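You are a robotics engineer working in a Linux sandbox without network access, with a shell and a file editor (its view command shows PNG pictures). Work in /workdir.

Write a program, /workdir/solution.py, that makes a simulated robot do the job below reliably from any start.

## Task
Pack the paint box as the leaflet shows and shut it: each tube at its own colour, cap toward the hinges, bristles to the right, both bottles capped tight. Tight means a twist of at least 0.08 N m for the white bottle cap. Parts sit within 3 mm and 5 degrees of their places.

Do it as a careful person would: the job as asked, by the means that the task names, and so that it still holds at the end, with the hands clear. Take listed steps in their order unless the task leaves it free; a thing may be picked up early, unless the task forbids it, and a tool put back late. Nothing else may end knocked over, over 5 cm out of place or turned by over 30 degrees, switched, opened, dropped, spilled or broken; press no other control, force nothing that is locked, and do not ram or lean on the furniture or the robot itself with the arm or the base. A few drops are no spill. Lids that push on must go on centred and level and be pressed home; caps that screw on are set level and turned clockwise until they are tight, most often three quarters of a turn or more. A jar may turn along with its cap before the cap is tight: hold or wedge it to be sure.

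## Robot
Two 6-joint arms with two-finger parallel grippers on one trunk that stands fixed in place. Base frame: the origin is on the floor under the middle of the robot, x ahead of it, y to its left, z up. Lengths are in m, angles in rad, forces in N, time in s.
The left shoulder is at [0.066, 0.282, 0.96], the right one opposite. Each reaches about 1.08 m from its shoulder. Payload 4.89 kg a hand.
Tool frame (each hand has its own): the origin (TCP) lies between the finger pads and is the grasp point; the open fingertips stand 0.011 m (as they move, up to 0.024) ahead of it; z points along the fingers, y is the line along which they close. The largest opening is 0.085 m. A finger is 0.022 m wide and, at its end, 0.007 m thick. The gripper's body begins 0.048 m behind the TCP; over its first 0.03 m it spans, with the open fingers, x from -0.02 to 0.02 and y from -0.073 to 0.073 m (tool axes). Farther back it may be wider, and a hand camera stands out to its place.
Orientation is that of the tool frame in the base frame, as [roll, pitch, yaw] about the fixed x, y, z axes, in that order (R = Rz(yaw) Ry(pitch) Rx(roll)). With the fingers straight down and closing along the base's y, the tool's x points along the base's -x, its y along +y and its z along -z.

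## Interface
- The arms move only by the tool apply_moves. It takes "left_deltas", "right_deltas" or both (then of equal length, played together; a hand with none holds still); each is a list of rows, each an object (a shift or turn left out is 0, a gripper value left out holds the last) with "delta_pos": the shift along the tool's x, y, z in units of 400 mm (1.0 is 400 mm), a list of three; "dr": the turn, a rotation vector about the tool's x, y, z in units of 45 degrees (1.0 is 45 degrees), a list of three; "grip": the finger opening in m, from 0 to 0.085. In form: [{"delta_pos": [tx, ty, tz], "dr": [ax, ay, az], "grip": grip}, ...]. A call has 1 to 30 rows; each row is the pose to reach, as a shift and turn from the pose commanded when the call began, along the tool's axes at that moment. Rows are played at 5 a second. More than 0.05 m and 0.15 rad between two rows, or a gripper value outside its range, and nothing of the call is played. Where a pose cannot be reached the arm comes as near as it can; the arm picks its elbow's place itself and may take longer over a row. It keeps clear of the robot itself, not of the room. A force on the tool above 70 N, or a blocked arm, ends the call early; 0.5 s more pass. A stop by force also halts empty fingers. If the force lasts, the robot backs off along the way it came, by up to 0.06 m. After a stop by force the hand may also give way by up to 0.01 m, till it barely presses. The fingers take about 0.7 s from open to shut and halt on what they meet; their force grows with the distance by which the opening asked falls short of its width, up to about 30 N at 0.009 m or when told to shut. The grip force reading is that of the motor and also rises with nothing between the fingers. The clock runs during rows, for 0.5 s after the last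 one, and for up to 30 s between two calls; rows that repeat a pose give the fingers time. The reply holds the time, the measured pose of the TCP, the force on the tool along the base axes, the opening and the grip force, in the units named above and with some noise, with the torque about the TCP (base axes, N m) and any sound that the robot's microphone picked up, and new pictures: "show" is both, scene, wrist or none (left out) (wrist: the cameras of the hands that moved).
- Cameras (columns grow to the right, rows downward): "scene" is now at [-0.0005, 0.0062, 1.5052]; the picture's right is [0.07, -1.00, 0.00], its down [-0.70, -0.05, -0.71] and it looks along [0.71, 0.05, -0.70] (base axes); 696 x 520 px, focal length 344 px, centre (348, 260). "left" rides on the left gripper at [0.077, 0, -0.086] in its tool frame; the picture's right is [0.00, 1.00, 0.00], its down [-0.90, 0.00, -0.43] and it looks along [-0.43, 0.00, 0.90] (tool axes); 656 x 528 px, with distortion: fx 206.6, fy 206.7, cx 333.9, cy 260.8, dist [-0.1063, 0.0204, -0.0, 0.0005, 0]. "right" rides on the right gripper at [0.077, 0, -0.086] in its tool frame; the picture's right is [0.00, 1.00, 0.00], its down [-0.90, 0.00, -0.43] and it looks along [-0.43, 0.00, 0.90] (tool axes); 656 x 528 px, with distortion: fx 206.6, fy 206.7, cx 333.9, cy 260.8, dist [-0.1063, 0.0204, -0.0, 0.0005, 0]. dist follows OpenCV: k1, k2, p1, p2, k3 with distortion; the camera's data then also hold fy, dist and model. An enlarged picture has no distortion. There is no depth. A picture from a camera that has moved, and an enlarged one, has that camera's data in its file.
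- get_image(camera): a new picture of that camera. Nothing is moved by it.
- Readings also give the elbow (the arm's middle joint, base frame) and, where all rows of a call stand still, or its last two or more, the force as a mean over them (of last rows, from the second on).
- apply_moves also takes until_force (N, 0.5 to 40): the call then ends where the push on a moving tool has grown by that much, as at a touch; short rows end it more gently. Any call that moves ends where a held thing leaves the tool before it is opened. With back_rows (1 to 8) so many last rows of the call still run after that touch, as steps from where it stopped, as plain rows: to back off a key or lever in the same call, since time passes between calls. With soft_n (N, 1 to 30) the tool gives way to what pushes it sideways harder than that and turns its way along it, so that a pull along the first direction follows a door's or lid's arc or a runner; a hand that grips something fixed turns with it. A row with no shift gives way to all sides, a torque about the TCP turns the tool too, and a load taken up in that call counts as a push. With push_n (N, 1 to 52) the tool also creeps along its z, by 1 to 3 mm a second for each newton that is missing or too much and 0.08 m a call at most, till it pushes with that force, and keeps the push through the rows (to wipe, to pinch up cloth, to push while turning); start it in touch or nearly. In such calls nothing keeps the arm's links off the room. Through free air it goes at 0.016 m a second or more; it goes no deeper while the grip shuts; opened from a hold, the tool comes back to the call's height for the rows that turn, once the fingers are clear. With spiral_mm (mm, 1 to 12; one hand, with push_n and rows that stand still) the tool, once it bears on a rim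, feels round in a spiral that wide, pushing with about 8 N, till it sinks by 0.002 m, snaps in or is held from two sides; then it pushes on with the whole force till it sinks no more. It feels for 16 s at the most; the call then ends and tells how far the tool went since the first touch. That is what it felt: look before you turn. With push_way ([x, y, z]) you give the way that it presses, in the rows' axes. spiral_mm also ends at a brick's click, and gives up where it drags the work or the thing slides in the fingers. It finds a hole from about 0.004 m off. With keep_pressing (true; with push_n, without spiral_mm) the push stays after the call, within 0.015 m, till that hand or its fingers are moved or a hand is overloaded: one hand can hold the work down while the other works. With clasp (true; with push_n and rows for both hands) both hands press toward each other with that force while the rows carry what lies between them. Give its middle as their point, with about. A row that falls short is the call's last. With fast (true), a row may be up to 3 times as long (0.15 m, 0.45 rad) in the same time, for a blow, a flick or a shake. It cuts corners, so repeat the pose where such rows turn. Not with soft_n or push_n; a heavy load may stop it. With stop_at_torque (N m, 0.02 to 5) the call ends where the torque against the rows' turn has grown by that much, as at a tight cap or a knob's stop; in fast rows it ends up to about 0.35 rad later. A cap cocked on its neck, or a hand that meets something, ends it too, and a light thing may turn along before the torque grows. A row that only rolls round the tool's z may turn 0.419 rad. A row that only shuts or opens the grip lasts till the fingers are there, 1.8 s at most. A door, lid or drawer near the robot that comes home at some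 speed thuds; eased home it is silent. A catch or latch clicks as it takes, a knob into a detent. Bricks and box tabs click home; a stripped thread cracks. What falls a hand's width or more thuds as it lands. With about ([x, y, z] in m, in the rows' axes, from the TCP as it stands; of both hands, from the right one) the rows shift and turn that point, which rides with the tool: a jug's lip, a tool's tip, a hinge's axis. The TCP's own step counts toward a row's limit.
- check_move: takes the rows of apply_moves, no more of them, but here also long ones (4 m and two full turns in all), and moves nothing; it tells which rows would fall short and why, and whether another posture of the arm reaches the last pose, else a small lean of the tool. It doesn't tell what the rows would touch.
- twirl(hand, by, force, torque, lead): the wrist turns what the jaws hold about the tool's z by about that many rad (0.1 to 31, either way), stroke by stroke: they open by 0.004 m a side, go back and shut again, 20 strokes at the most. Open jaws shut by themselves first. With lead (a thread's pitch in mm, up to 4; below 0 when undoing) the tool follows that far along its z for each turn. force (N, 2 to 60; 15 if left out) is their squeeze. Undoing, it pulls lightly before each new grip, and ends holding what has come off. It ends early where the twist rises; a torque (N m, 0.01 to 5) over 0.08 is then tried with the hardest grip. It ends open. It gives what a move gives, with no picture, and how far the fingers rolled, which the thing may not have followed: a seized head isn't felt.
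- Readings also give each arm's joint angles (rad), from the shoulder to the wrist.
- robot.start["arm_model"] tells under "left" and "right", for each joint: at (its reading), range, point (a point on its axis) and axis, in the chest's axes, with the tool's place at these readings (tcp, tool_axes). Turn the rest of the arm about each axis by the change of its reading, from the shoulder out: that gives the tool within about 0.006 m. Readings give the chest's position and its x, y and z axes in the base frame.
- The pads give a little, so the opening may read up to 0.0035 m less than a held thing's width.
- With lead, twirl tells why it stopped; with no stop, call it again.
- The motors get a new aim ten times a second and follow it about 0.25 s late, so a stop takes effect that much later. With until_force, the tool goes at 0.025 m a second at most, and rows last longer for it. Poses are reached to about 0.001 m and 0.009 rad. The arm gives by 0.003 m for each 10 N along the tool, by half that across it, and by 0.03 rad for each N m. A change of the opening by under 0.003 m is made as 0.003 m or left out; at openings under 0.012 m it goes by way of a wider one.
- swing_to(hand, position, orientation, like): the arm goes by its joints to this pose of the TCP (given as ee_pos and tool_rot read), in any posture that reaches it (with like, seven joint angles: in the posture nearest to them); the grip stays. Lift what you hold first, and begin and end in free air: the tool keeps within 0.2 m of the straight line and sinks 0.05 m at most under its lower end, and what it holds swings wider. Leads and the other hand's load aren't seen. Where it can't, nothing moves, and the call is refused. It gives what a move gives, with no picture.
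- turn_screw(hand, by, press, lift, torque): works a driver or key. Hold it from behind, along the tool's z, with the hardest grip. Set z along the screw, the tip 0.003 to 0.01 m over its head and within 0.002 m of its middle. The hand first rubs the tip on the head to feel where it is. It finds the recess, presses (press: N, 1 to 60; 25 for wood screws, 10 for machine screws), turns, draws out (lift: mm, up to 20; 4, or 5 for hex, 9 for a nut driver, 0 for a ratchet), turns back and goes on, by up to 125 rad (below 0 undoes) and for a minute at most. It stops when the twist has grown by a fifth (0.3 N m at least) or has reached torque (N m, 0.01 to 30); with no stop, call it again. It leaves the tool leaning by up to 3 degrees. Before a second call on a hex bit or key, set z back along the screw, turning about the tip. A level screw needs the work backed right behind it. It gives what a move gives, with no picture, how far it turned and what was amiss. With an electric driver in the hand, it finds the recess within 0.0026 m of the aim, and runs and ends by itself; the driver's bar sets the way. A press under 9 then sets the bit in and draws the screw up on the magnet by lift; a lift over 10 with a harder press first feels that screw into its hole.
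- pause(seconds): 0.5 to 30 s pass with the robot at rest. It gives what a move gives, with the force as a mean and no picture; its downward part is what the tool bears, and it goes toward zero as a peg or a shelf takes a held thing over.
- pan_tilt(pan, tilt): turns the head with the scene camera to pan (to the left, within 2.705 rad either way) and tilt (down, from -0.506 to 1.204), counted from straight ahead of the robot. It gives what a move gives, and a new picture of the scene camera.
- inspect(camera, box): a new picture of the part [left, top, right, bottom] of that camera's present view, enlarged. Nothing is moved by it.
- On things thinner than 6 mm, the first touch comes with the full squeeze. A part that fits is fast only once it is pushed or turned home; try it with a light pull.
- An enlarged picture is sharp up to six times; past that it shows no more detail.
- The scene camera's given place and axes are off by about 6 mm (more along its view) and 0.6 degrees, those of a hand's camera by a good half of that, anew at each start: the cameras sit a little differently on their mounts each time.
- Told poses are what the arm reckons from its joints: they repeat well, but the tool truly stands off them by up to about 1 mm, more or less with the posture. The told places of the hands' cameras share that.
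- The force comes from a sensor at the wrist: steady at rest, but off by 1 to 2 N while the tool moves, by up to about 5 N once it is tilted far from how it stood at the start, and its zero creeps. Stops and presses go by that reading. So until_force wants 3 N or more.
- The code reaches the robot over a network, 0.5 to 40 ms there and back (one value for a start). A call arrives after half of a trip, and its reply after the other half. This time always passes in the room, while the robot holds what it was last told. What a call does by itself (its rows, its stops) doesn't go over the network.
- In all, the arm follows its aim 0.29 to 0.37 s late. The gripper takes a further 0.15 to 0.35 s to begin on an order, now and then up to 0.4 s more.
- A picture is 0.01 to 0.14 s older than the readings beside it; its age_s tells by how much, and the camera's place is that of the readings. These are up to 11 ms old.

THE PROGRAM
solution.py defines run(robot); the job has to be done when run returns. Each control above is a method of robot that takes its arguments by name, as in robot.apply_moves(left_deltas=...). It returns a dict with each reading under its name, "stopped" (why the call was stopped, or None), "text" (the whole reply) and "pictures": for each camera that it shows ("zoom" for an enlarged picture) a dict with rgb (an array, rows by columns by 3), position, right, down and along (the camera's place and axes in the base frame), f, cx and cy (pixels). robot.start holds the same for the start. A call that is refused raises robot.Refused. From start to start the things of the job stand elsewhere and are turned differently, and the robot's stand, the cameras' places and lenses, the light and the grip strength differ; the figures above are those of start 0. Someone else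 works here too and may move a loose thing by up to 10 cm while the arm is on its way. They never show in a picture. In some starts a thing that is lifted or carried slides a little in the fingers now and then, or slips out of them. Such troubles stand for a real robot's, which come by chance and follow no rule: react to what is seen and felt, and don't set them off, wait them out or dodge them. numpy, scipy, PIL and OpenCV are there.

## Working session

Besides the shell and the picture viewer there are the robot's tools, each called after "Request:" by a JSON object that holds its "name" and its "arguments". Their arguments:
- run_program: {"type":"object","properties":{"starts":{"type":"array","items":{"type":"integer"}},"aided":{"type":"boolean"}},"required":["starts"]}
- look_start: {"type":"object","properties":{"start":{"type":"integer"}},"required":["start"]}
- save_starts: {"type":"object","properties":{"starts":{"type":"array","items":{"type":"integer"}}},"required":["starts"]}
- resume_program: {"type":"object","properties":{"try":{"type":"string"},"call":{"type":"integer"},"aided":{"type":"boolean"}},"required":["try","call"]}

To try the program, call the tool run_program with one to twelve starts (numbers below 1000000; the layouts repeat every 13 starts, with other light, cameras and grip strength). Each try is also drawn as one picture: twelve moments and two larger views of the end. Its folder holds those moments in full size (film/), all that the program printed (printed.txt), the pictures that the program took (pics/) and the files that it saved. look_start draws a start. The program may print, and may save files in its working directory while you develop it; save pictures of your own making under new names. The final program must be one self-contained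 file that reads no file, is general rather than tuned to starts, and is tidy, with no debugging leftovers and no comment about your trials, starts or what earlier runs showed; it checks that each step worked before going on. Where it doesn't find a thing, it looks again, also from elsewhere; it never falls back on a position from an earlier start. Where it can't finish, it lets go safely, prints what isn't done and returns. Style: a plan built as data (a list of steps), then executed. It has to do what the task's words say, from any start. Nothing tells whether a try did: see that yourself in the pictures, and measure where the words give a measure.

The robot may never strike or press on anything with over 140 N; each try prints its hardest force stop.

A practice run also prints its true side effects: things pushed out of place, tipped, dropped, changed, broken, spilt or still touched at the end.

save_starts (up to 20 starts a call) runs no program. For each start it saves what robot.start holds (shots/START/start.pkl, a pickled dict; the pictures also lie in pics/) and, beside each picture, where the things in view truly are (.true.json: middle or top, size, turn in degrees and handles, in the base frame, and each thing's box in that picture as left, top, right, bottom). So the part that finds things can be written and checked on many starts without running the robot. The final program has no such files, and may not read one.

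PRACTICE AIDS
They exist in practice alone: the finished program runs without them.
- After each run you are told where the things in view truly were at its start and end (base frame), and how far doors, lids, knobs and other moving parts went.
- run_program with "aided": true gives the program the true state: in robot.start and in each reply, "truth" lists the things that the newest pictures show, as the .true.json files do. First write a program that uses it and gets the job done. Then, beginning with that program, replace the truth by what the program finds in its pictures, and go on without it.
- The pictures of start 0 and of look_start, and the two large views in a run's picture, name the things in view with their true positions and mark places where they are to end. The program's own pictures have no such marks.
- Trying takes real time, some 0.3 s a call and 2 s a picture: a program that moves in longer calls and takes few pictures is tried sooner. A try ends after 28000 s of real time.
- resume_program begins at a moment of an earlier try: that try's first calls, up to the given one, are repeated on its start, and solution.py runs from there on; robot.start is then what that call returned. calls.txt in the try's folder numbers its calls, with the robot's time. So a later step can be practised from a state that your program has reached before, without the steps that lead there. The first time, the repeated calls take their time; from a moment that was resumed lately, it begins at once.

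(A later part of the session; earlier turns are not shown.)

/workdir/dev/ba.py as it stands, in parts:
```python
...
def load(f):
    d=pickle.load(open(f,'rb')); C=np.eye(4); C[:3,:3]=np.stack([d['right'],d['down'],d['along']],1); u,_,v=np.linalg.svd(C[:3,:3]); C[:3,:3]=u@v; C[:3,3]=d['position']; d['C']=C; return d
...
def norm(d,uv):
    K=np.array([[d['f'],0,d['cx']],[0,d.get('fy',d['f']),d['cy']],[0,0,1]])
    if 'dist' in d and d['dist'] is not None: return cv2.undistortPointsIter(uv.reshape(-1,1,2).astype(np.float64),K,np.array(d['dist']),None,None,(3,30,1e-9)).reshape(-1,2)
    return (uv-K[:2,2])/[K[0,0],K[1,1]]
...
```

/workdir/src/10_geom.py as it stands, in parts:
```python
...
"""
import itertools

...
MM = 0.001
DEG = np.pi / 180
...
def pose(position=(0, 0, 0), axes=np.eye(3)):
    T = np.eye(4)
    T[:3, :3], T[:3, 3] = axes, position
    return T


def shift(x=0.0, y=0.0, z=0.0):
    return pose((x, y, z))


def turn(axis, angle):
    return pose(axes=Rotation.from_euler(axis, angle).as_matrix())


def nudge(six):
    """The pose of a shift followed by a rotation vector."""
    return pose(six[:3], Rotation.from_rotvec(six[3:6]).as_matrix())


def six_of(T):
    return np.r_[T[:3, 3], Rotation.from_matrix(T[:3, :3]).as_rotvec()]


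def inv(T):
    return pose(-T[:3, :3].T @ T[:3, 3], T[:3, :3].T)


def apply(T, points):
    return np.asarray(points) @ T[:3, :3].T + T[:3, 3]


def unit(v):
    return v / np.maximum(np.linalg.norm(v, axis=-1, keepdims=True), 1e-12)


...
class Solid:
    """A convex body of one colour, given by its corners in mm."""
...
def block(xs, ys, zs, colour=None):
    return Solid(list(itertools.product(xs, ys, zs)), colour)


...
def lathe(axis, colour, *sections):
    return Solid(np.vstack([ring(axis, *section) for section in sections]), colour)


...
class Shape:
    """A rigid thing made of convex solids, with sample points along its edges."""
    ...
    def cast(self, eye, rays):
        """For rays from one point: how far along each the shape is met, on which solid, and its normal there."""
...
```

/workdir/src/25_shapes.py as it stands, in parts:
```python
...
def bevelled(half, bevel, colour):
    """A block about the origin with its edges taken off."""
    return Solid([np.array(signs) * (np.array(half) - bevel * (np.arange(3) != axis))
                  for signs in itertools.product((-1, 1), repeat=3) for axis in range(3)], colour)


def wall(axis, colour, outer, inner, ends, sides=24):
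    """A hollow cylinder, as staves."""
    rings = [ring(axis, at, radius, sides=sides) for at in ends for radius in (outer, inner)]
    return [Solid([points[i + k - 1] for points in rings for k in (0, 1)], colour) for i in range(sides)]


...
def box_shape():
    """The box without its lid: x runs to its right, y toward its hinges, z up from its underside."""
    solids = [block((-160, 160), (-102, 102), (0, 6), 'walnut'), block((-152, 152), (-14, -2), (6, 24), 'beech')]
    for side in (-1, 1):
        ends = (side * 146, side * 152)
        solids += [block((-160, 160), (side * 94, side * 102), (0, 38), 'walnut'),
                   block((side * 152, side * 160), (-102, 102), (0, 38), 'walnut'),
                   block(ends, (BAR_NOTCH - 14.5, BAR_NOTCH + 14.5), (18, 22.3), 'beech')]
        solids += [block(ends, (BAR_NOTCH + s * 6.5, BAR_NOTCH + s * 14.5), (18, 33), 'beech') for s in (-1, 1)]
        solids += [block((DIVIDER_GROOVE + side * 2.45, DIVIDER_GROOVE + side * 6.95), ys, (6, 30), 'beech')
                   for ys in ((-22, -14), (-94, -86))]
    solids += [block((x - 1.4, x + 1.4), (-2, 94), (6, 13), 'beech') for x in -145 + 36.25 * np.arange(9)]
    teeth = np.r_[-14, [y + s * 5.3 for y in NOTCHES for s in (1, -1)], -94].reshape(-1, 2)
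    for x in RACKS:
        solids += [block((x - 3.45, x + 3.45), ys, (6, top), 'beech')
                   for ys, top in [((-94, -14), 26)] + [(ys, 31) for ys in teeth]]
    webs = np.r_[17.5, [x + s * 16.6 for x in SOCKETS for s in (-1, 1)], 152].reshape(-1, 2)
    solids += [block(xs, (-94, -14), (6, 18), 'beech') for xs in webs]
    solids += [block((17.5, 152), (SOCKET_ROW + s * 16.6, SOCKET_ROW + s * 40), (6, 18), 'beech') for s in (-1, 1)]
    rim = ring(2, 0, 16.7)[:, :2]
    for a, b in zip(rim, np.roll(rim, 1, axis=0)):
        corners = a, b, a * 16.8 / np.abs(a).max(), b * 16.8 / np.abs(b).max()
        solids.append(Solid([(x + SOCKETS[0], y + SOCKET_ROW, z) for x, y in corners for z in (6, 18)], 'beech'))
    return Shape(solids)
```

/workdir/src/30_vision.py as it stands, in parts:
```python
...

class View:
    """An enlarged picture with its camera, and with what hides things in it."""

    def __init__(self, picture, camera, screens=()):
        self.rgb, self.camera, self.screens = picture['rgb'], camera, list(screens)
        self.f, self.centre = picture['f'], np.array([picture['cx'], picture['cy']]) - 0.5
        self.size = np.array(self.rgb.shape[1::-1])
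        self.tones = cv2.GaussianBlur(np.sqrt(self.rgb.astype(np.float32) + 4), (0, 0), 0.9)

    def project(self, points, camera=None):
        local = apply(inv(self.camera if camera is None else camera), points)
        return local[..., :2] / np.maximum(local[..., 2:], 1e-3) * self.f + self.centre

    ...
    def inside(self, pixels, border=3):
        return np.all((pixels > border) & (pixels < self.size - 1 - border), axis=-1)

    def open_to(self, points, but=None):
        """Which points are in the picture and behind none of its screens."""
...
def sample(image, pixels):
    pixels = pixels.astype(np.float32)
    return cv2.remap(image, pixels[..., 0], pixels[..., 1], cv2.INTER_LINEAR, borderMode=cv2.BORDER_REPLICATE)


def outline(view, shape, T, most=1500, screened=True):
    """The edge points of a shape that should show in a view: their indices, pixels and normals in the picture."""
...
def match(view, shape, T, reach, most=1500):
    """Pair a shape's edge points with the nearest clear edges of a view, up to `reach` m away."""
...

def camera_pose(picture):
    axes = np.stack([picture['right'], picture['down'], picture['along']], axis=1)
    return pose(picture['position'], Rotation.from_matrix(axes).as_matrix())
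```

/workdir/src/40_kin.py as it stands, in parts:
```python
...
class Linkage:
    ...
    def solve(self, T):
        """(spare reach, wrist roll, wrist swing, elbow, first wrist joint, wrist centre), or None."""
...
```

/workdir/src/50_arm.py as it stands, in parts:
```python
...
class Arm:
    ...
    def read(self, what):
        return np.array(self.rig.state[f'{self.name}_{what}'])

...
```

View /workdir/tmp/a.png

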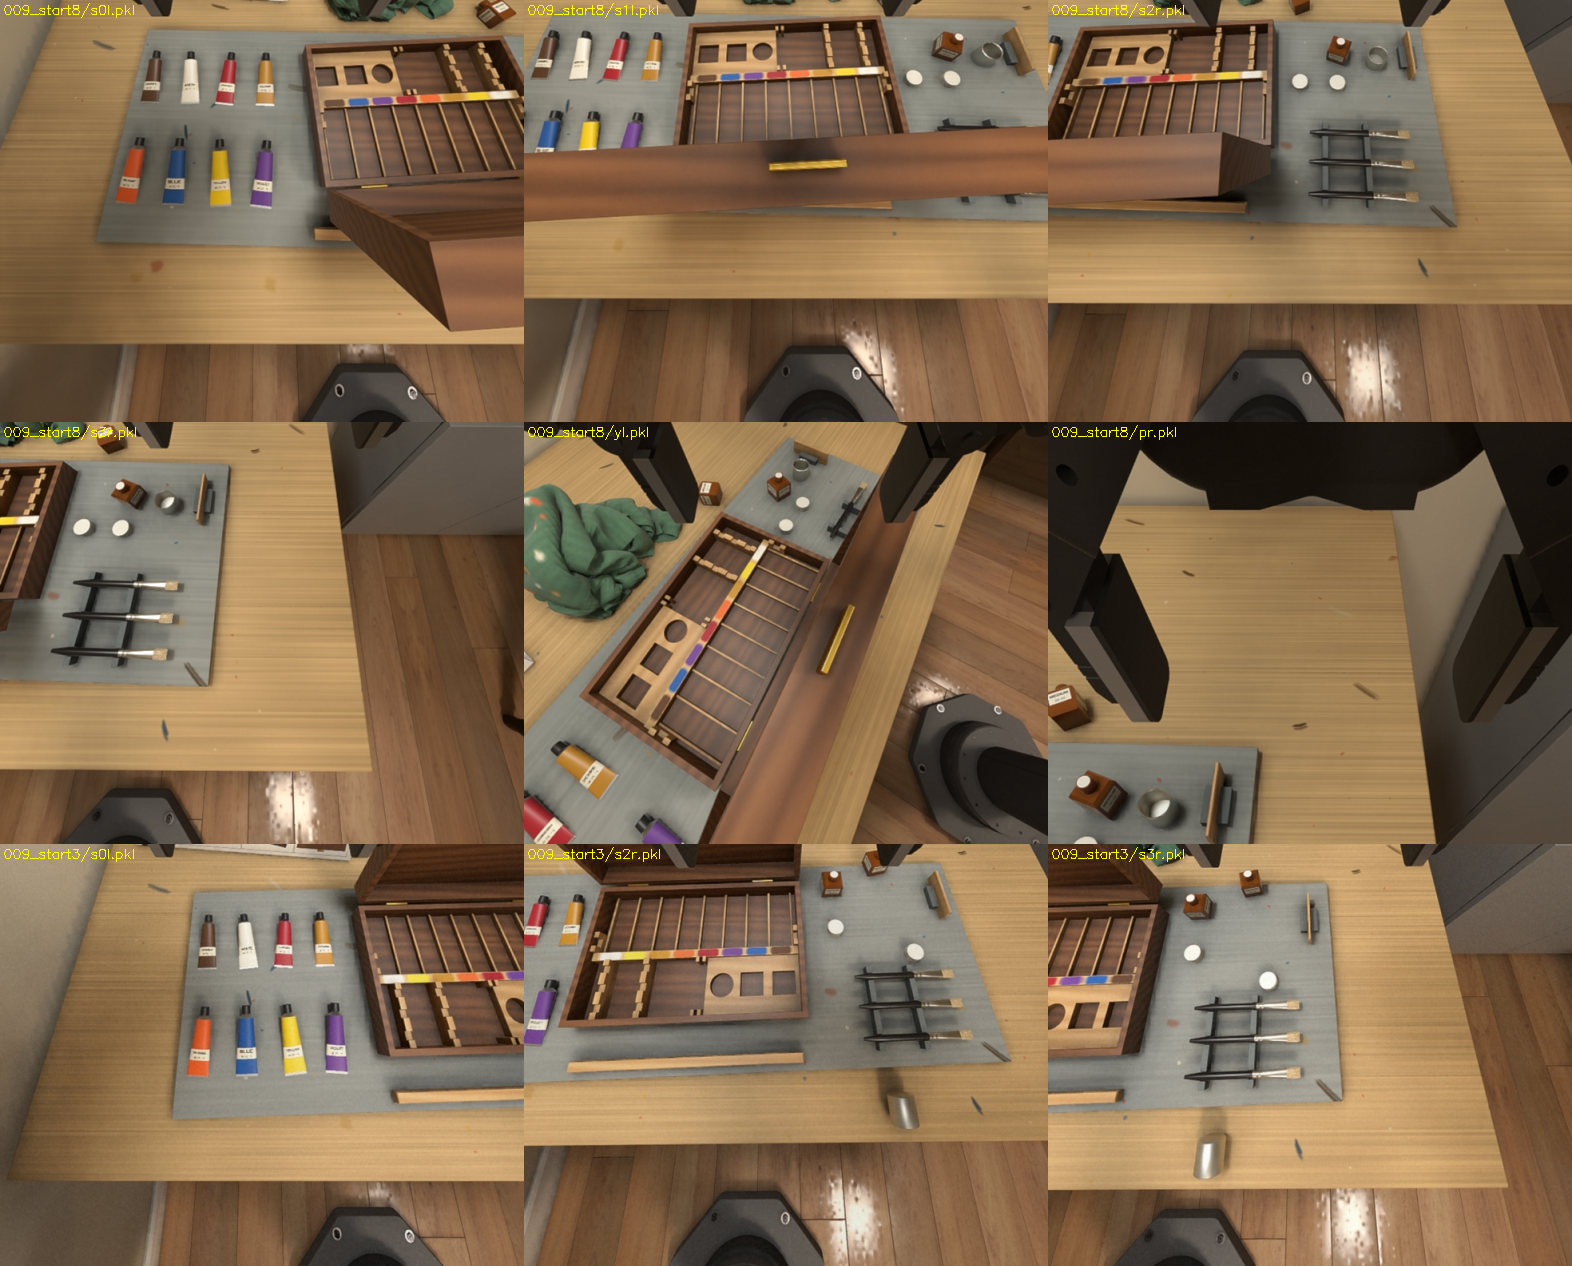

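```bash
cd /workdir; cat > src/20_hand.py <<'EOF'


# ---------------------------------------------------------------------------------- the hand

OPEN = 0.085
MOUNT = pose((0.077, 0, -0.086)) @ turn('y', -25.5 * DEG) @ turn('z', 90 * DEG)
PAD = ((11, -37.2), (11, -3.1), (8.8, 0))


def tip_ahead(width):
    """How far the fingertips stand ahead of the TCP at an opening."""
    return np.sqrt(0.05715 ** 2 - (width / 2 - 0.006) ** 2) - 0.0325


def finger_solids(width, profile, colour=None):
    """A solid on each finger, from (half breadth, distance out from the pad's face, height over its tip)."""
    half, tip = width / 2 / MM, tip_ahead(width) / MM
    return [Solid([(s * x, side * (half + out), tip + z) for s in (-1, 1) for x, out, z in profile], colour)
            for side in (-1, 1)]


def pad_solids(width, inner=0.0, outer=6.7, colour='finger'):
    return finger_solids(width, [(x, out, z) for x, z in PAD for out in (inner, outer)], colour)


@functools.lru_cache(maxsize=None)
def hand_shape(opening):
    """The gripper with its camera, at an opening in mm."""
    width = opening * MM
    solids = pad_solids(width)
    solids += finger_solids(width, [(7.5, out, z) for out, z in ((6, -3), (13.5, -7), (13.5, -45), (6, -45))])
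    solids += finger_solids(width, [(13.5, out, z) for out, z in ((8, -34), (33, -37), (38, -45), (0, -45))])
    span = min(73, opening / 2 + 52)
    solids += [Solid([(s * 19.5, side * y, z) for s in (-1, 1) for y, z in (
        (opening / 2, tip_ahead(width) / MM - 42), (opening / 2 + 37, tip_ahead(width) / MM - 42),
        (span, -62), (span, -90), (10, -90))]) for side in (-1, 1)]
    solids += [block((-20, 20), (-43, 43), (-100, -48)), lathe(2, None, (-95, 39), (-165, 39)),
               block((30, 103), (-18, 18), (-118, -84)), block((-58, -30), (-18, 18), (-124, -84))]
    return Shape(solids, spacing=3 * MM)


@functools.lru_cache(maxsize=None)
def finger_screen(opening):
    """What of the gripper hides things from its own camera, at an opening in mm."""
    width = opening * MM
    solids = finger_solids(width, [(12, out, z) for out in (-0.8, 15.5) for z in (1, -45)])
    solids += finger_solids(width, [(21, -1, -33), (21, 38, -33), (21, 3 - opening / 2, -80), (21, 75 - opening / 2, -80)])
    return Shape(solids + [block((-24, 24), (-75, 75), (-70, -44))], spacing=1)
EOF
sed -i 's/^import itertools/import functools\nimport itertools/' src/10_geom.py
python - <<'EOF'
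s=open('/workdir/src/25_shapes.py').read()
s=s.replace("(6, 24), 'beech')]","(6, 24), 'any')]")
s+='''

def hinged(angle):
    """The lid's pose on the box."""
    return shift(0, 0.1043, 0.038) @ turn('x', -angle) @ shift(0, -0.1043, -0.038)


def lid_shape():
    solids = [block((-160, 160), (-102, 102), (66, 71.3), 'walnut'), block((-19.6, 19.6), (-116, -102), (50.2, 53.3), 'any')]
    for side in (-1, 1):
        solids += [block((-160, 160), (side * 94, side * 102), (38.3, 71.3), 'walnut'),
                   block((side * 152, side * 160), (-102, 102), (38.3, 71.3), 'walnut')]
    return Shape(solids)


def tube_shape():
    """A paint tube, with its cap toward y."""
    def at(y):
        part = (y + 41) / 68.1
        return y, 14.6 - 4.6 * part, 0.6 + 9.4 * part

    return Shape([block((-14.6, 14.6), (-43.9, -41), (-0.6, 0.6), 'any'), lathe(1, 'paint', at(-41), at(-23.1)),
                  lathe(1, 'label', at(-23.1), at(-9.8)), lathe(1, 'paint', at(-9.8), at(27.1)),
                  lathe(1, 'any', (27.1, 10), (32.1, 4.1)), lathe(1, 'black', (32.1, 6.3), (42.8, 5.7))], 1.5 * MM)


def bottle_shape():
    body = [(i * half, j * half, z) for half, z in ((15, -25), (16, -24), (16, 8.2), (13.1, 12.8))
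            for i in (-1, 1) for j in (-1, 1)]
    return Shape([Solid(body, 'amber'), lathe(2, 'amber', (12.8, 8.1), (22.7, 8.1), (25, 6.1)),
                  lathe(2, 'white', (24, 6.1), (25.05, 6.1)), block((-12.1, 12.1), (-16.05, 16.05), (-10.5, 2.5), 'label'),
                  block((-16.05, 16.05), (-12.1, 12.1), (-10.5, 2.5), 'label')], 1.5 * MM)


def brush_shape():
    """A brush, with its bristles toward x."""
    return Shape([lathe(0, 'black', (-72.5, 2.1), (-54.6, 4.3), (14, 4.3)), lathe(0, 'any', (14, 4.3), (56.8, 5.6, 2.1)),
                  lathe(0, 'bristle', (56.8, 5.6, 2.1), (72.5, 6, 0.8))], 1.5 * MM)


def dipper_shape():
    return Shape(wall(2, 'steel', 16, 14.6, (-15, 15)) + [lathe(2, 'steel', (-15, 15.5), (-13, 15.5))], 1.5 * MM)


def cap_shape():
    return Shape([lathe(2, 'white', (-6.25, 12.5), (5.45, 12.5), (6.25, 11.7))], 1.5 * MM)
'''
open('/workdir/src/25_shapes.py','w').write(s)
s=open('/workdir/src/30_vision.py').read()
s=s.replace('''def camera_pose(picture):''','''def sight_planes(view, shape, T, reach):
    """A shape's edge points, the planes through the camera and the edges seen near them, and their weights."""
    index, pixels, normals, weight = match(view, shape, T, reach)
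    planes = unit(np.c_[normals, -np.sum(normals * (pixels - view.centre), axis=1) / view.f])
    return shape.points[index], planes, weight


def robust_step(slopes, misses, weights, reach, x, doubt):
    """One Gauss-Newton step that pays little heed to edges far off, with x held to zero within its doubt."""
    weights = weights / (1 + (misses / (0.5 * reach)) ** 2) ** 2 / (0.6 * MM) ** 2
    stiffness = slopes.T @ (slopes * weights[:, None]) + np.diag(np.square(doubt, dtype=float) ** -1)
    return x - np.linalg.solve(stiffness, slopes.T @ (misses * weights) + x / np.square(doubt))


def fit(views, shape, T, doubt, reach, axes=np.eye(3)):
    """The pose near T at which a shape's outline lies on the views' edges.

    doubt tells how far T may be off along and about the given axes; edges are first sought within reach.
    """
    anchor = pose(T[:3, 3], axes)
    local, x = inv(anchor) @ T, np.zeros(6)
    for reach in np.geomspace(reach, 0.6 * MM, 2 + int(np.log(reach / (0.6 * MM)) / 0.45)):
        points, planes, levels, weights = [], [], [], []
        for view in views:
            seen, normals, weight = sight_planes(view, shape, anchor @ nudge(x) @ local, reach)
            camera = inv(anchor) @ view.camera
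            points.append(apply(local, seen))
            planes.append(normals @ camera[:3, :3].T)
            levels.append(planes[-1] @ camera[:3, 3])
            weights.append(weight)
        points, planes, levels, weights = map(np.concatenate, (points, planes, levels, weights))
        for _ in range(4):
            moved = apply(nudge(x), points)
            slopes = np.c_[planes, np.cross(moved - x[:3], planes)]
            x = robust_step(slopes, np.sum(moved * planes, axis=1) - levels, weights, reach, x, doubt)
    return anchor @ nudge(x) @ local


def surface_tints(view, shape, T, most=400):
    """The colours that a view shows on a shape's faces, with the names of the colours due there."""
    pixels = view.project(apply(T, shape.corners))
    low, high = np.maximum(pixels.min(0), 0), np.minimum(pixels.max(0), view.size)
    if np.any(high <= low):
        return np.zeros((0, 3)), np.zeros(0, str)
    step = max(1.0, np.sqrt(np.prod(high - low) / (4 * most)))
    pixels = np.mgrid[low[0]:high[0]:step, low[1]:high[1]:step].reshape(2, -1).T
    eye, rays = view.camera[:3, 3], view.rays(pixels)
    reach, which, normal = shape.cast(apply(inv(T), eye), rays @ T[:3, :3])
    keep = (which >= 0) & (np.sum(normal * unit(rays @ T[:3, :3]), axis=1) < -0.35)
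    keep[keep] = view.open_to(eye + rays[keep] * reach[keep, None], but=shape)
    columns, rows = pixels[keep].round().astype(int).T
    return view.tints[rows, columns], np.array([solid.colour for solid in shape.solids])[which[keep]]


def support(view, shape, T):
    """How many of a shape's edge points a view should show, and on how many of them it shows an edge."""
    index, pixels, _, weight = match(view, shape, T, 0.6 * MM)
    points = apply(T, shape.points[index])
    miss = np.linalg.norm(view.project(points) - pixels, axis=1)
    allowed = np.maximum(0.9, 0.45 * MM * view.f / np.linalg.norm(points - view.camera[:3, 3], axis=1))
    return len(index), np.sum(np.sqrt(weight) / (1 + (miss / allowed) ** 4))


def camera_pose(picture):''')
s=s.replace('''        self.tones = cv2''','''        self.tints = tints(cv2.GaussianBlur(self.rgb, (0, 0), 0.8))
        self.tones = cv2''')
s=s.replace('''class View:''','''def tints(rgb):
    """Colours as brightness, red over green and green over blue, all as logarithms."""
    return np.log(rgb.astype(np.float32) + 10) @ np.float32([[0.35, 1, 0], [0.45, -1, 1], [0.2, 0, -1]])


class View:''')
open('/workdir/src/30_vision.py','w').write(s)
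EOF
cat > dev/lib.py <<'EOF'
import pickle,glob,sys,time,os,json
for _f in sorted(glob.glob('/workdir/src/*.py')): exec(compile(open(_f).read(),_f,'exec'))
np.set_printoptions(precision=2,suppress=True,linewidth=200)
def loadv(f,mount=MOUNT):
    d=pickle.load(open(f,'rb')); tool=camera_pose(d)@inv(MOUNT)
    v=View(d,tool@mount,[(finger_screen(round(d.get('width',.085)/MM)),tool)]); v.tool=tool; v.truth=d.get('truth'); v.name=f; v.width=d.get('width',.085); return v
def draw(v,items,sc=1,col=(0,255,0)):
    im=cv2.resize(v.rgb[...,::-1],None,fx=sc,fy=sc,interpolation=cv2.INTER_CUBIC).copy()
    for shape,T in items:
        for p in outline(v,shape,T)[1]: cv2.circle(im,tuple(np.round((p+0.5)*sc-0.5).astype(int)),0 if sc<2 else 1,col,-1)
    return im[::-1,::-1]
def mont(ims,cols,sc,out='tmp/a.png'):
    ims=[cv2.resize(i,(int(656*sc),int(528*sc)),interpolation=cv2.INTER_AREA) for i in ims]
    while len(ims)%cols: ims.append(ims[0]*0)
    cv2.imwrite(out,np.vstack([np.hstack(ims[i:i+cols]) for i in range(0,len(ims),cols)]))
def truth(s):
    t=[]
    for f in ('scene','left','right'):
        for a in json.load(open(f'/workdir/shots/{s%13}/pics/000_{f}.true.json'))['things']:
            if not any(a['centre']==b['centre'] for b in t): t.append(a)
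    return t
def bench_of(t):
    d={a['name'].split()[1]:a for a in t}
    p,q=np.array(d['violet']['centre'][:2]),np.array(d['divider']['centre'][:2])
    R=turn('z',np.arctan2(*(q-p)[::-1])-np.arctan2(159,610)); return pose([*p,0.752])@R@shift(.215,.079)
def show(T): return np.r_[T[:3,3]*1000,Rotation.from_matrix(T[:3,:3]).as_euler('xyz',degrees=True)].round(2)
EOF
cat > dev/t8.py <<'EOF'
exec(open('dev/lib.py').read())
B=box_shape()
def pads(w): return Shape(pad_solids(w,0,1.55,'skin')+pad_solids(w,1.55,6.7)+finger_solids(w, [(7.5, out, z) for out, z in ((6, -3), (13.5, -7), (13.5, -45), (6, -45))],'back'),1*MM)
def calib(V,T,P=None,reach=10*MM,x=None):
    x=np.zeros(12) if x is None else x; doubt=np.r_[.02,.02,.0007,.001,.001,.1,.004,.004,.007,.007,.007,.007]
    for r in np.geomspace(reach,.6*MM,8):
        S=[]
        for v in V+([P] if P else []):
            v.camera=v.tool@MOUNT@nudge(x[6:]); sh=B if v is not P else PS
            S.append((v,)+sight_planes(v,sh,T@nudge(x[:6]) if v is not P else v.tool,r if v is not P else min(r,2*MM)))
        def res(x): return np.concatenate([np.sum(apply(inv(v.tool@MOUNT@nudge(x[6:]))@(T@nudge(x[:6]) if v is not P else v.tool),p)*n,1) for v,p,n,w in S])
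        w=np.concatenate([s[3]*(0.1 if s[0] is not P else 1) for s in S])
        for it in range(3):
            r0=res(x); J=np.stack([(res(x+e*1e-6)-r0)/1e-6 for e in np.eye(12)],1); x=robust_step(J,r0,w,r,x,doubt)
    return x
PS=pads(0.0853); ims=[]
for s in (0,1,3,4,5,6,7,8,9,10):
    a=truth(s)[0]; T=pose([*a['centre'][:2],.752])@turn('z',a['yaw']*DEG)
    for h,fs in (('l',('s0l','s1l','yl')),('r',('s2r','s3r','yr'))):
        V=[loadv(f'runs/009_start{s}/{f}.pkl') for f in fs]; P=loadv(f'runs/009_start{s}/p{h}.pkl'); P.screens=[]
        t0=time.time(); x=calib(V,T); x2=calib(V,T,P,2*MM,x); x3=calib(V[:2],T,P,2*MM,x)
        f=lambda x:np.r_[x[:3]*1000,x[5]/DEG,x[6:9]*1000,x[9:]/DEG].round(2)
        print(s,h,f(x),f(x2-x),f(x3-x2)[4:],'%.2f'%np.divide(*support(P,PS,P.tool)[::-1]),'%.2f'%np.divide(*support(V[0],B,T@nudge(x3[:6]))[::-1]))
        if s<4: ims.append(draw(P,[(PS,P.tool)]))
mont(ims[:4],2,1)
EOF
python dev/t8.py
```

```text
0 l [-1.28  0.32  0.04 -0.28 -1.12  0.54  4.92 -0.03  0.29 -0.32] [-0.21  0.05 -0.3   0.01  0.56 -0.13  0.39  0.01 -0.04 -0.03] [ 0.08  0.1  -0.03  0.06 -0.04  0.02] 0.86 0.69
0 r [-0.9  -1.7   0.04 -0.25 -1.58 -0.53  3.56 -0.13 -0.03 -0.01] [ 0.18  0.47 -0.43 -0.01 -1.27  0.64  0.82  0.09  0.11  0.04] [ 0.14 -0.06  0.02 -0.03 -0.06  0.02] 0.86 0.78
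1 l [ 1.12  0.98 -0.02 -0.5  -2.71 -0.5  -2.6  -0.21  0.01  0.22] [-0.58  0.44 -0.31  0.07  1.41  0.36  0.76  0.07 -0.09 -0.12] [ 0.05  0.12 -0.04  0.07 -0.01  0.04] 0.78 0.79
1 r [-1.17  0.95 -0.04 -0.38  1.21  3.44  0.62  0.08 -0.2  -0.02] [ 0.03 -0.13 -0.87  0.01 -0.65  0.53  1.41  0.15  0.09  0.  ] [-0.04 -0.1   0.04 -0.06  0.02 -0.  ] 0.85 0.78
3 l [-0.67  1.47 -0.   -0.38 -0.18 -2.94 -4.54 -0.   -0.02 -0.18] [-0.13 -0.02 -0.28  0.    0.5  -0.91  0.37 -0.1  -0.06 -0.01] [-0.02  0.26 -0.1   0.14  0.02  0.02] 0.83 0.82
3 r [-2.04 -0.27 -0.03 -0.3   2.4   1.89 -0.83  0.1  -0.22  0.33] [ 0.15 -0.03 -0.48  0.   -0.83 -0.11  1.08  0.05  0.1   0.04] [ 0.03 -0.01  0.01 -0.01 -0.02 -0.01] 0.85 0.76
4 l [-3.32  1.18 -0.07  0.32  3.27  3.31 -3.34  0.12 -0.26 -0.03] [ 0.06 -0.17 -0.97 -0.04 -1.07  0.33  0.97  0.12  0.09  0.08] [ 0.09 -0.11  0.04 -0.06 -0.05 -0.02] 0.81 0.74
4 r [-1.67 -0.06 -0.02  0.06  2.14  1.13 -0.51  0.25  0.03  0.46] [-0.22 -0.18 -0.4   0.03  0.58  0.55  0.2   0.08 -0.04 -0.06] [-0.12  0.01 -0.    0.01  0.07  0.02] 0.87 0.81
5 l [ 1.82 -0.1   0.06 -0.06 -0.06 -2.42  2.96  0.08  0.06  0.1 ] [-0.33  0.23 -1.12  0.04  1.   -0.58  1.56 -0.   -0.09 -0.07] [ 0.05 -0.07  0.03 -0.04 -0.03 -0.01] 0.88 0.81
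5 r [-1.27  0.61 -0.02  0.1   2.69 -2.86 -6.19 -0.15 -0.46  0.3 ] [ 0.23  0.09 -0.71 -0.   -1.32  0.32  1.41  0.1   0.14  0.02] [ 0.06 -0.14  0.05 -0.07 -0.04 -0.03] 0.84 0.72
6 l [ 0.37  0.13 -0.01 -0.12  0.52  0.11 -1.27  0.12  0.22 -0.09] [-0.39  0.25 -0.09  0.03  1.29 -0.53  0.57 -0.05 -0.11 -0.06] [-0.07  0.11 -0.05  0.06  0.05  0.04] 0.84 0.80
6 r [-0.31 -0.77 -0.01 -0.03 -1.16  0.18 -0.81 -0.41 -0.22  0.11] [ 0.06  0.06  0.01 -0.02  0.08  0.79  0.12  0.11 -0.01 -0.01] [-0.03  0.12 -0.04  0.07  0.01 -0.  ] 0.84 0.78
7 l [ 0.7  -0.62 -0.02  0.54  1.05  0.52 -1.77 -0.17 -0.06 -0.15] [-0.18  0.12 -0.85  0.01  1.14 -0.19  1.11  0.04 -0.11 -0.06] [ 0.01 -0.12  0.04 -0.07  0.01  0.04] 0.83 0.78
7 r [ 0.53 -0.28 -0.02  0.57  1.11 -1.28 -3.81  0.31 -0.09  0.43] [ 0.11  0.23 -0.77  0.02 -0.21  0.35  1.06  0.07  0.01  0.01] [-0.02 -0.08  0.04 -0.05  0.02  0.03] 0.81 0.75
8 l [-0.83 -0.02  0.04 -0.03  1.57 -1.37  2.53  0.07  0.12 -0.03] [-0.41  0.18 -0.73 -0.06  0.05  1.06  1.15  0.19 -0.07  0.04] [-0.02 -0.2   0.08 -0.12  0.   -0.03] 0.85 0.81
8 r [-0.9  -0.93 -0.03 -0.11  0.62  2.75  0.99 -0.21 -0.04 -0.12] [-0.18 -0.03 -0.43  0.01 -0.3   0.23  0.55  0.06  0.02  0.02] [-0.13  0.2  -0.06  0.12  0.06 -0.  ] 0.84 0.61
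9 l [ 0.59  0.51  0.11 -0.14 -2.75 -3.14  7.79  0.03  0.28  0.  ] [-0.12  0.14 -0.68 -0.01  0.52  0.4   1.04  0.09 -0.06  0.02] [ 0.05 -0.    0.   -0.   -0.03  0.  ] 0.86 0.80
9 r [-0.    1.11 -0.01 -0.12  2.62 -0.41 -1.56 -0.13 -0.11 -0.4 ] [ 0.19  0.09 -0.26 -0.02 -0.71  0.69  0.9   0.16  0.07  0.06] [-0.08  0.06 -0.02  0.03  0.05  0.02] 0.83 0.73
10 l [ 0.78  1.42  0.05  0.43 -1.47  1.02  7.04 -0.15  0.21 -0.09] [-0.03 -0.23 -0.31  0.    0.68 -1.56  0.53 -0.17 -0.12 -0.01] [ 0.    0.43 -0.17  0.26  0.01  0.02] 0.87 0.79
10 r [ 0.04  1.27 -0.05  0.41 -1.07  2.38 -1.72 -0.3  -0.2   0.11] [ 0.03  0.02  0.28 -0.02  0.65  0.71 -0.31  0.09 -0.09 -0.03] [-0.    0.19 -0.06  0.11  0.    0.01] 0.78 0.76
```

```bash
cd /workdir; cat > dev/t9.py <<'EOF'
exec(open('dev/t8.py').read().split('PS=pads')[0])
for h in 'lr':
    for w in (85,50,30,12):
        W={85:.0853}.get(w,w/1000)
        P=loadv(f'runs/008_start2/f{h}{w}.pkl',MOUNT@nudge(pickle.load(open('tmp/eye.pkl','rb'))[h])); P.screens=[]
        T=fit([P],pads(W),P.tool,[.003]*3+[1e-4,1e-4,.003],2*MM,P.tool[:3,:3]); print(h,w,six_of(inv(P.tool)@T)*1000)
PS=pads(0.0853); mounts={}
for s in (0,1,3,4,5,6,7,8,9,10,11,12):
    a=truth(s)[0]; T=pose([*a['centre'][:2],.752])@turn('z',a['yaw']*DEG)
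    for h,fs in (('l',('s0l','s1l','yl')),('r',('s2r','s3r','yr'))):
        V=[loadv(f'runs/009_start{s}/{f}.pkl') for f in fs]; x=calib(V,T); mounts[s,h]=MOUNT@nudge(x[6:])
pickle.dump(mounts,open('tmp/mounts.pkl','wb'))
EOF
python dev/t9.py
cat > dev/t10.py <<'EOF'
exec(open('dev/lib.py').read())
mounts=pickle.load(open('tmp/mounts.pkl','rb'))
SH=dict(tube=tube_shape(),bar=Shape([bevelled((151,6,7),1.1,'beech')]),divider=Shape([bevelled((2,39.5,15),.8,'beech')]),dipper=dipper_shape(),bottle=bottle_shape(),brush=brush_shape(),box=box_shape())
stats={}; sup={}
for s in (0,1,3,4,5,6,7,8,9,10,11,12):
    t=truth(s); Bn=bench_of(t); refs=[]
    for f in ('s0l','s1l','s2r','s3r'):
        v=loadv(f'runs/009_start{s}/{f}.pkl',mounts[s,f[-1]])
        g=np.mgrid[-.42:.42:.01,-.15:.15:.01,0:1].reshape(3,-1).T; g=g[abs(g[:,0])>.2]; px=v.project(apply(Bn,g)); px=px[v.inside(px)].astype(int)
        c=v.tints[px[:,1],px[:,0]]; ref=np.median(c[abs(c[:,1])+abs(c[:,2])<.3],0); refs+=list(ref)
        g=np.mgrid[-.55:.55:.01,-.26:-.21:.01,-.012:0:1].reshape(3,-1).T; px=v.project(apply(Bn,g)); px=px[v.inside(px)].astype(int); stats.setdefault('table',[]).append(v.tints[px[:,1],px[:,0]]-ref)
        stats.setdefault('mat',[]).append(c[abs(c[:,1])+abs(c[:,2])<.3]-ref)
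        for a in t:
            k=a['name'].split()[-1]
            if a['tilt'] not in (0,8): continue
            T=pose(a['centre'])@turn('z',a['yaw']*DEG)@turn('x',a['tilt']*DEG)@shift(z=-.019*(k=='box'))
            if k!='box':
                if not v.open_to(T[None,:3,3])[0]: continue
            T=fit([v],SH[k],T,[.002,.002,.001,.01,.01,.02],2.5*MM); n,g=support(v,SH[k],T)
            if n>20: sup.setdefault(k,[]).append(g/n)
            if n<20 or g/n<.5: continue
            c,nm=surface_tints(v,SH[k],T)
            for q in set(nm): stats.setdefault((a['name'].split()[1] if q=='paint' else q+'/'+k),[]).append(c[nm==q]-ref)
    print(s,np.array(refs))
for k,c in sorted(stats.items()):
    m=np.array([np.median(x,0) for x in c if len(x)>3]); c=np.vstack(c); print('%-15s'%k,np.median(c,0),'p10',np.percentile(c,10,0),'p90',np.percentile(c,90,0),'between',m.std(0))
for k,c in sup.items(): print(k,np.percentile(c,[5,25,50,75]))
EOF
python dev/t10.py
```

```text
l 85 [ 0.61 -0.09 -0.16  0.   -0.   -1.35]
l 50 [ 0.92 -0.1  -0.54 -0.   -0.   -0.18]
l 30 [ 1.11 -0.13 -0.95  0.   -0.   -0.07]
l 12 [ 1.3  -0.13 -1.07  0.   -0.   -0.44]
r 85 [ 0.48 -0.2  -0.64 -0.   -0.    1.85]
r 50 [ 0.76 -0.15 -0.96 -0.   -0.    1.23]
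r 30 [ 0.9  -0.13 -1.2  -0.   -0.    0.8 ]
r 12 [ 0.98 -0.13 -1.2  -0.   -0.    0.57]
0 [ 4.81  0.01  0.04  4.95 -0.01  0.03  4.78  0.01  0.05  4.85  0.    0.04]
1 [ 4.84 -0.01  0.05  4.89 -0.01  0.05  4.9  -0.02  0.05  4.83 -0.03  0.04]
3 [5.03 0.01 0.06 5.13 0.01 0.06 5.01 0.02 0.07 5.08 0.01 0.06]
4 [4.86 0.04 0.1  4.96 0.03 0.09 4.88 0.03 0.09 4.86 0.02 0.08]
5 [4.84 0.02 0.09 4.93 0.02 0.09 4.99 0.01 0.09 4.96 0.01 0.08]
6 [4.95 0.02 0.07 4.98 0.02 0.07 5.03 0.03 0.06 5.03 0.03 0.06]
7 [ 4.98  0.    0.03  5.06 -0.01  0.02  5.05  0.02  0.04  5.03  0.01  0.03]
8 [4.88 0.03 0.1  4.98 0.01 0.08 4.85 0.01 0.08 4.94 0.01 0.07]
9 [5.05 0.04 0.09 4.99 0.04 0.09 5.12 0.04 0.09 5.05 0.04 0.09]
10 [ 5.12 -0.01  0.05  5.16 -0.01  0.05  5.05  0.02  0.06  5.15  0.03  0.06]
11 [5.   0.02 0.03 5.01 0.02 0.03 4.92 0.03 0.03 4.91 0.02 0.02]
12 [5.17 0.02 0.06 5.2  0.02 0.06 5.18 0.04 0.09 5.1  0.04 0.09]
amber/bottle    [-0.74  0.43  0.41] p10 [-1.05  0.14  0.09] p90 [-0.43  0.58  0.81] between [0.06 0.05 0.09]
any/box         [-0.01  0.26  0.2 ] p10 [-0.44 -0.   -0.47] p90 [0.34 0.64 0.69] between [0.16 0.05 0.14]
any/brush       [-0.13  0.07  0.07] p10 [-0.49  0.02 -0.  ] p90 [0.4  0.13 0.16] between [0.24 0.03 0.04]
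any/tube        [-0.05  0.06  0.  ] p10 [-0.56 -0.   -0.11] p90 [0.4  0.22 0.21] between [0.25 0.08 0.09]
beech/bar       [0.08 0.22 0.28] p10 [-0.28  0.19  0.23] p90 [0.25 0.28 0.33] between [0.17 0.03 0.03]
beech/box       [-0.05  0.23  0.27] p10 [-1.17  0.19  0.18] p90 [0.21 0.4  0.47] between [0.37 0.06 0.06]
beech/divider   [-0.36  0.22  0.28] p10 [-0.58  0.04  0.03] p90 [0.07 0.26 0.36] between [0.2  0.02 0.05]
black/brush     [-0.94  0.06  0.02] p10 [-1.27  0.02 -0.03] p90 [-0.42  0.09  0.07] between [0.13 0.02 0.01]
black/tube      [-0.79  0.02 -0.01] p10 [-1.18  0.   -0.04] p90 [-0.44  0.06  0.04] between [0.09 0.03 0.03]
blue            [-0.5  -0.42 -0.49] p10 [-0.69 -0.56 -0.55] p90 [-0.28 -0.19 -0.32] between [0.07 0.02 0.01]
bristle/brush   [0.13 0.14 0.2 ] p10 [0.   0.11 0.15] p90 [0.25 0.16 0.24] between [0.08 0.01 0.02]
crimson         [-0.34  0.78 -0.1 ] p10 [-0.59  0.45 -0.15] p90 [-0.02  1.11 -0.03] between [0.08 0.08 0.01]
label/bottle    [-0.42  0.09  0.1 ] p10 [-0.61  0.06  0.08] p90 [-0.16  0.14  0.13] between [0.14 0.02 0.02]
label/tube      [0.35 0.05 0.05] p10 [0.14 0.01 0.  ] p90 [0.48 0.09 0.1 ] between [0.08 0.02 0.02]
mat             [0. 0. 0.] p10 [-0.34 -0.01 -0.01] p90 [0.1  0.03 0.03] between [0. 0. 0.]
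ochre           [0.02 0.28 0.5 ] p10 [-0.19  0.2   0.27] p90 [0.22 0.33 0.77] between [0.06 0.01 0.06]
orange          [-0.24  0.76  0.48] p10 [-0.45  0.56  0.26] p90 [-0.08  0.83  0.64] between [0.08 0.03 0.02]
steel/dipper    [-0.3   0.04  0.06] p10 [-0.58  0.    0.01] p90 [0.12 0.19 0.27] between [0.16 0.03 0.04]
table           [0.01 0.2  0.28] p10 [-0.58  0.18  0.23] p90 [0.2  0.28 0.32] between [0.12 0.01 0.01]
umber           [-0.57  0.25  0.16] p10 [-0.76  0.13  0.04] p90 [-0.17  0.34  0.27] between [0.05 0.02 0.04]
violet          [-0.34  0.34 -0.58] p10 [-0.6   0.2  -0.68] p90 [-0.16  0.41 -0.32] between [0.09 0.01 0.15]
walnut/box      [-0.44  0.27  0.16] p10 [-1.14  0.19  0.06] p90 [-0.21  0.35  0.29] between [0.14 0.02 0.03]
white           [0.46 0.03 0.02] p10 [ 0.3  -0.01 -0.03] p90 [0.55 0.05 0.04] between [0.04 0.02 0.02]
white/bottle    [0.45 0.04 0.01] p10 [ 0.19  0.01 -0.02] p90 [0.55 0.11 0.05] between [0.07 0.02 0.02]
yellow          [0.1  0.17 1.14] p10 [-0.12  0.09  0.61] p90 [0.24 0.19 1.56] between [0.14 0.05 0.2 ]
box [0.53 0.75 0.79 0.82]
tube [0.54 0.7  0.77 0.84]
divider [0.51 0.61 0.71 0.73]
bottle [0.62 0.67 0.69 0.73]
brush [0.45 0.66 0.69 0.73]
dipper [0.47 0.55 0.61 0.64]
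bar [0.31 0.54 0.63 0.68]
```

```bash
cd /workdir; cat > dev/t11.py <<'EOF'
exec(open('dev/lib.py').read())
mounts=pickle.load(open('tmp/mounts.pkl','rb'))
ims=[]
for s in (1,3,4,6,7,9,10):
    t=truth(s); Bn=bench_of(t); V=[loadv(f'runs/009_start{s}/{f}.pkl',mounts[s,f[-1]]) for f in ('s0l','s1l','s2r','s3r')]
    out=[]
    for name,S,d in (('L',block((-425,-300),(-160,155),(-12,0),'m'),0),('R',block((300,430),(-160,155),(-12,0),'m'),0),('F',block((-430,430),(-163,-100),(-12,0),'m'),1),('B',block((-430,430),(100,155),(-12,0),'m'),1),('tF',block((-600,600),(-270,-200),(-40,-12),'m'),1),('tL',block((-600,-500),(-270,200),(-40,-12),'m'),0),('tR',block((500,610),(-270,200),(-40,-12),'m'),0)):
        db=np.full(6,1e-6); db[d]=.02; T=fit(V,Shape([S]),Bn,db,9*MM if name[0]!='t' else 15*MM,Bn[:3,:3]); out.append('%s %.1f'%(name,(inv(Bn)@T)[d,3]*1000))
    print(s,*out)
s=4; t=truth(s); Bn=bench_of(t)
def rect(v,z,box,sc):
    X,Y=np.meshgrid(np.arange(box[0],box[1],1/sc),np.arange(box[3],box[2],-1/sc)); im=sample(v.rgb,v.project(apply(Bn,np.stack([X,Y,X*0+z],-1)*MM)))[...,::-1].copy()
    st=10 if sc>2 else 100
    for x in range(int(np.ceil(box[0]/st))*st,box[1],st): cv2.line(im,(int((x-box[0])*sc),0),(int((x-box[0])*sc),8),(0,255,0)); cv2.putText(im,str(x),(int((x-box[0])*sc)-10,18),0,.33,(0,255,255))
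    for y in range(int(np.ceil(box[2]/st))*st,box[3],st): cv2.line(im,(0,int((box[3]-y)*sc)),(8,int((box[3]-y)*sc)),(0,255,0)); cv2.putText(im,str(y),(10,int((box[3]-y)*sc)+3),0,.33,(0,255,255))
    return im
Bn=bench_of(truth(2)); e=pickle.load(open('tmp/eye.pkl','rb'))
a=rect(loadv('runs/008_start2/bru2.pkl',MOUNT@nudge(e['r'])),15,(225,385,-155,-25),4)
b=rect(loadv('runs/008_start2/bru1.pkl',MOUNT@nudge(e['r'])),15,(225,385,-155,-25),4)
Bn=bench_of(truth(8)); c=rect(loadv('runs/009_start8/yl.pkl',mounts[8,'l']),10,(-340,300,0,520),1)
d=rect(loadv('runs/009_start8/yr.pkl',mounts[8,'r']),10,(-340,300,0,520),1)
cv2.imwrite('tmp/a.png',np.vstack([np.hstack([a,b]),np.hstack([c,d])]))
EOF
python dev/t11.py
```

```text
1 L -3.5 R -1.0 F -0.7 B -0.4 tF 1.5 tL -15.4 tR 9.5
3 L 1.8 R -1.6 F 0.6 B -0.0 tF -2.7 tL -12.4 tR 12.7
4 L 3.1 R -1.3 F -0.0 B -0.9 tF 2.4 tL -9.6 tR 12.7
6 L -4.4 R -0.9 F -0.9 B -1.8 tF -1.9 tL -18.3 tR 8.5
7 L -3.0 R 0.9 F -1.2 B -1.1 tF 0.7 tL -3.9 tR 2.1
9 L -4.2 R -0.7 F -0.7 B 0.4 tF 1.8 tL -8.8 tR 7.1
10 L -3.6 R -0.4 F 0.2 B 1.2 tF -0.7 tL -2.8 tR -8.1
```

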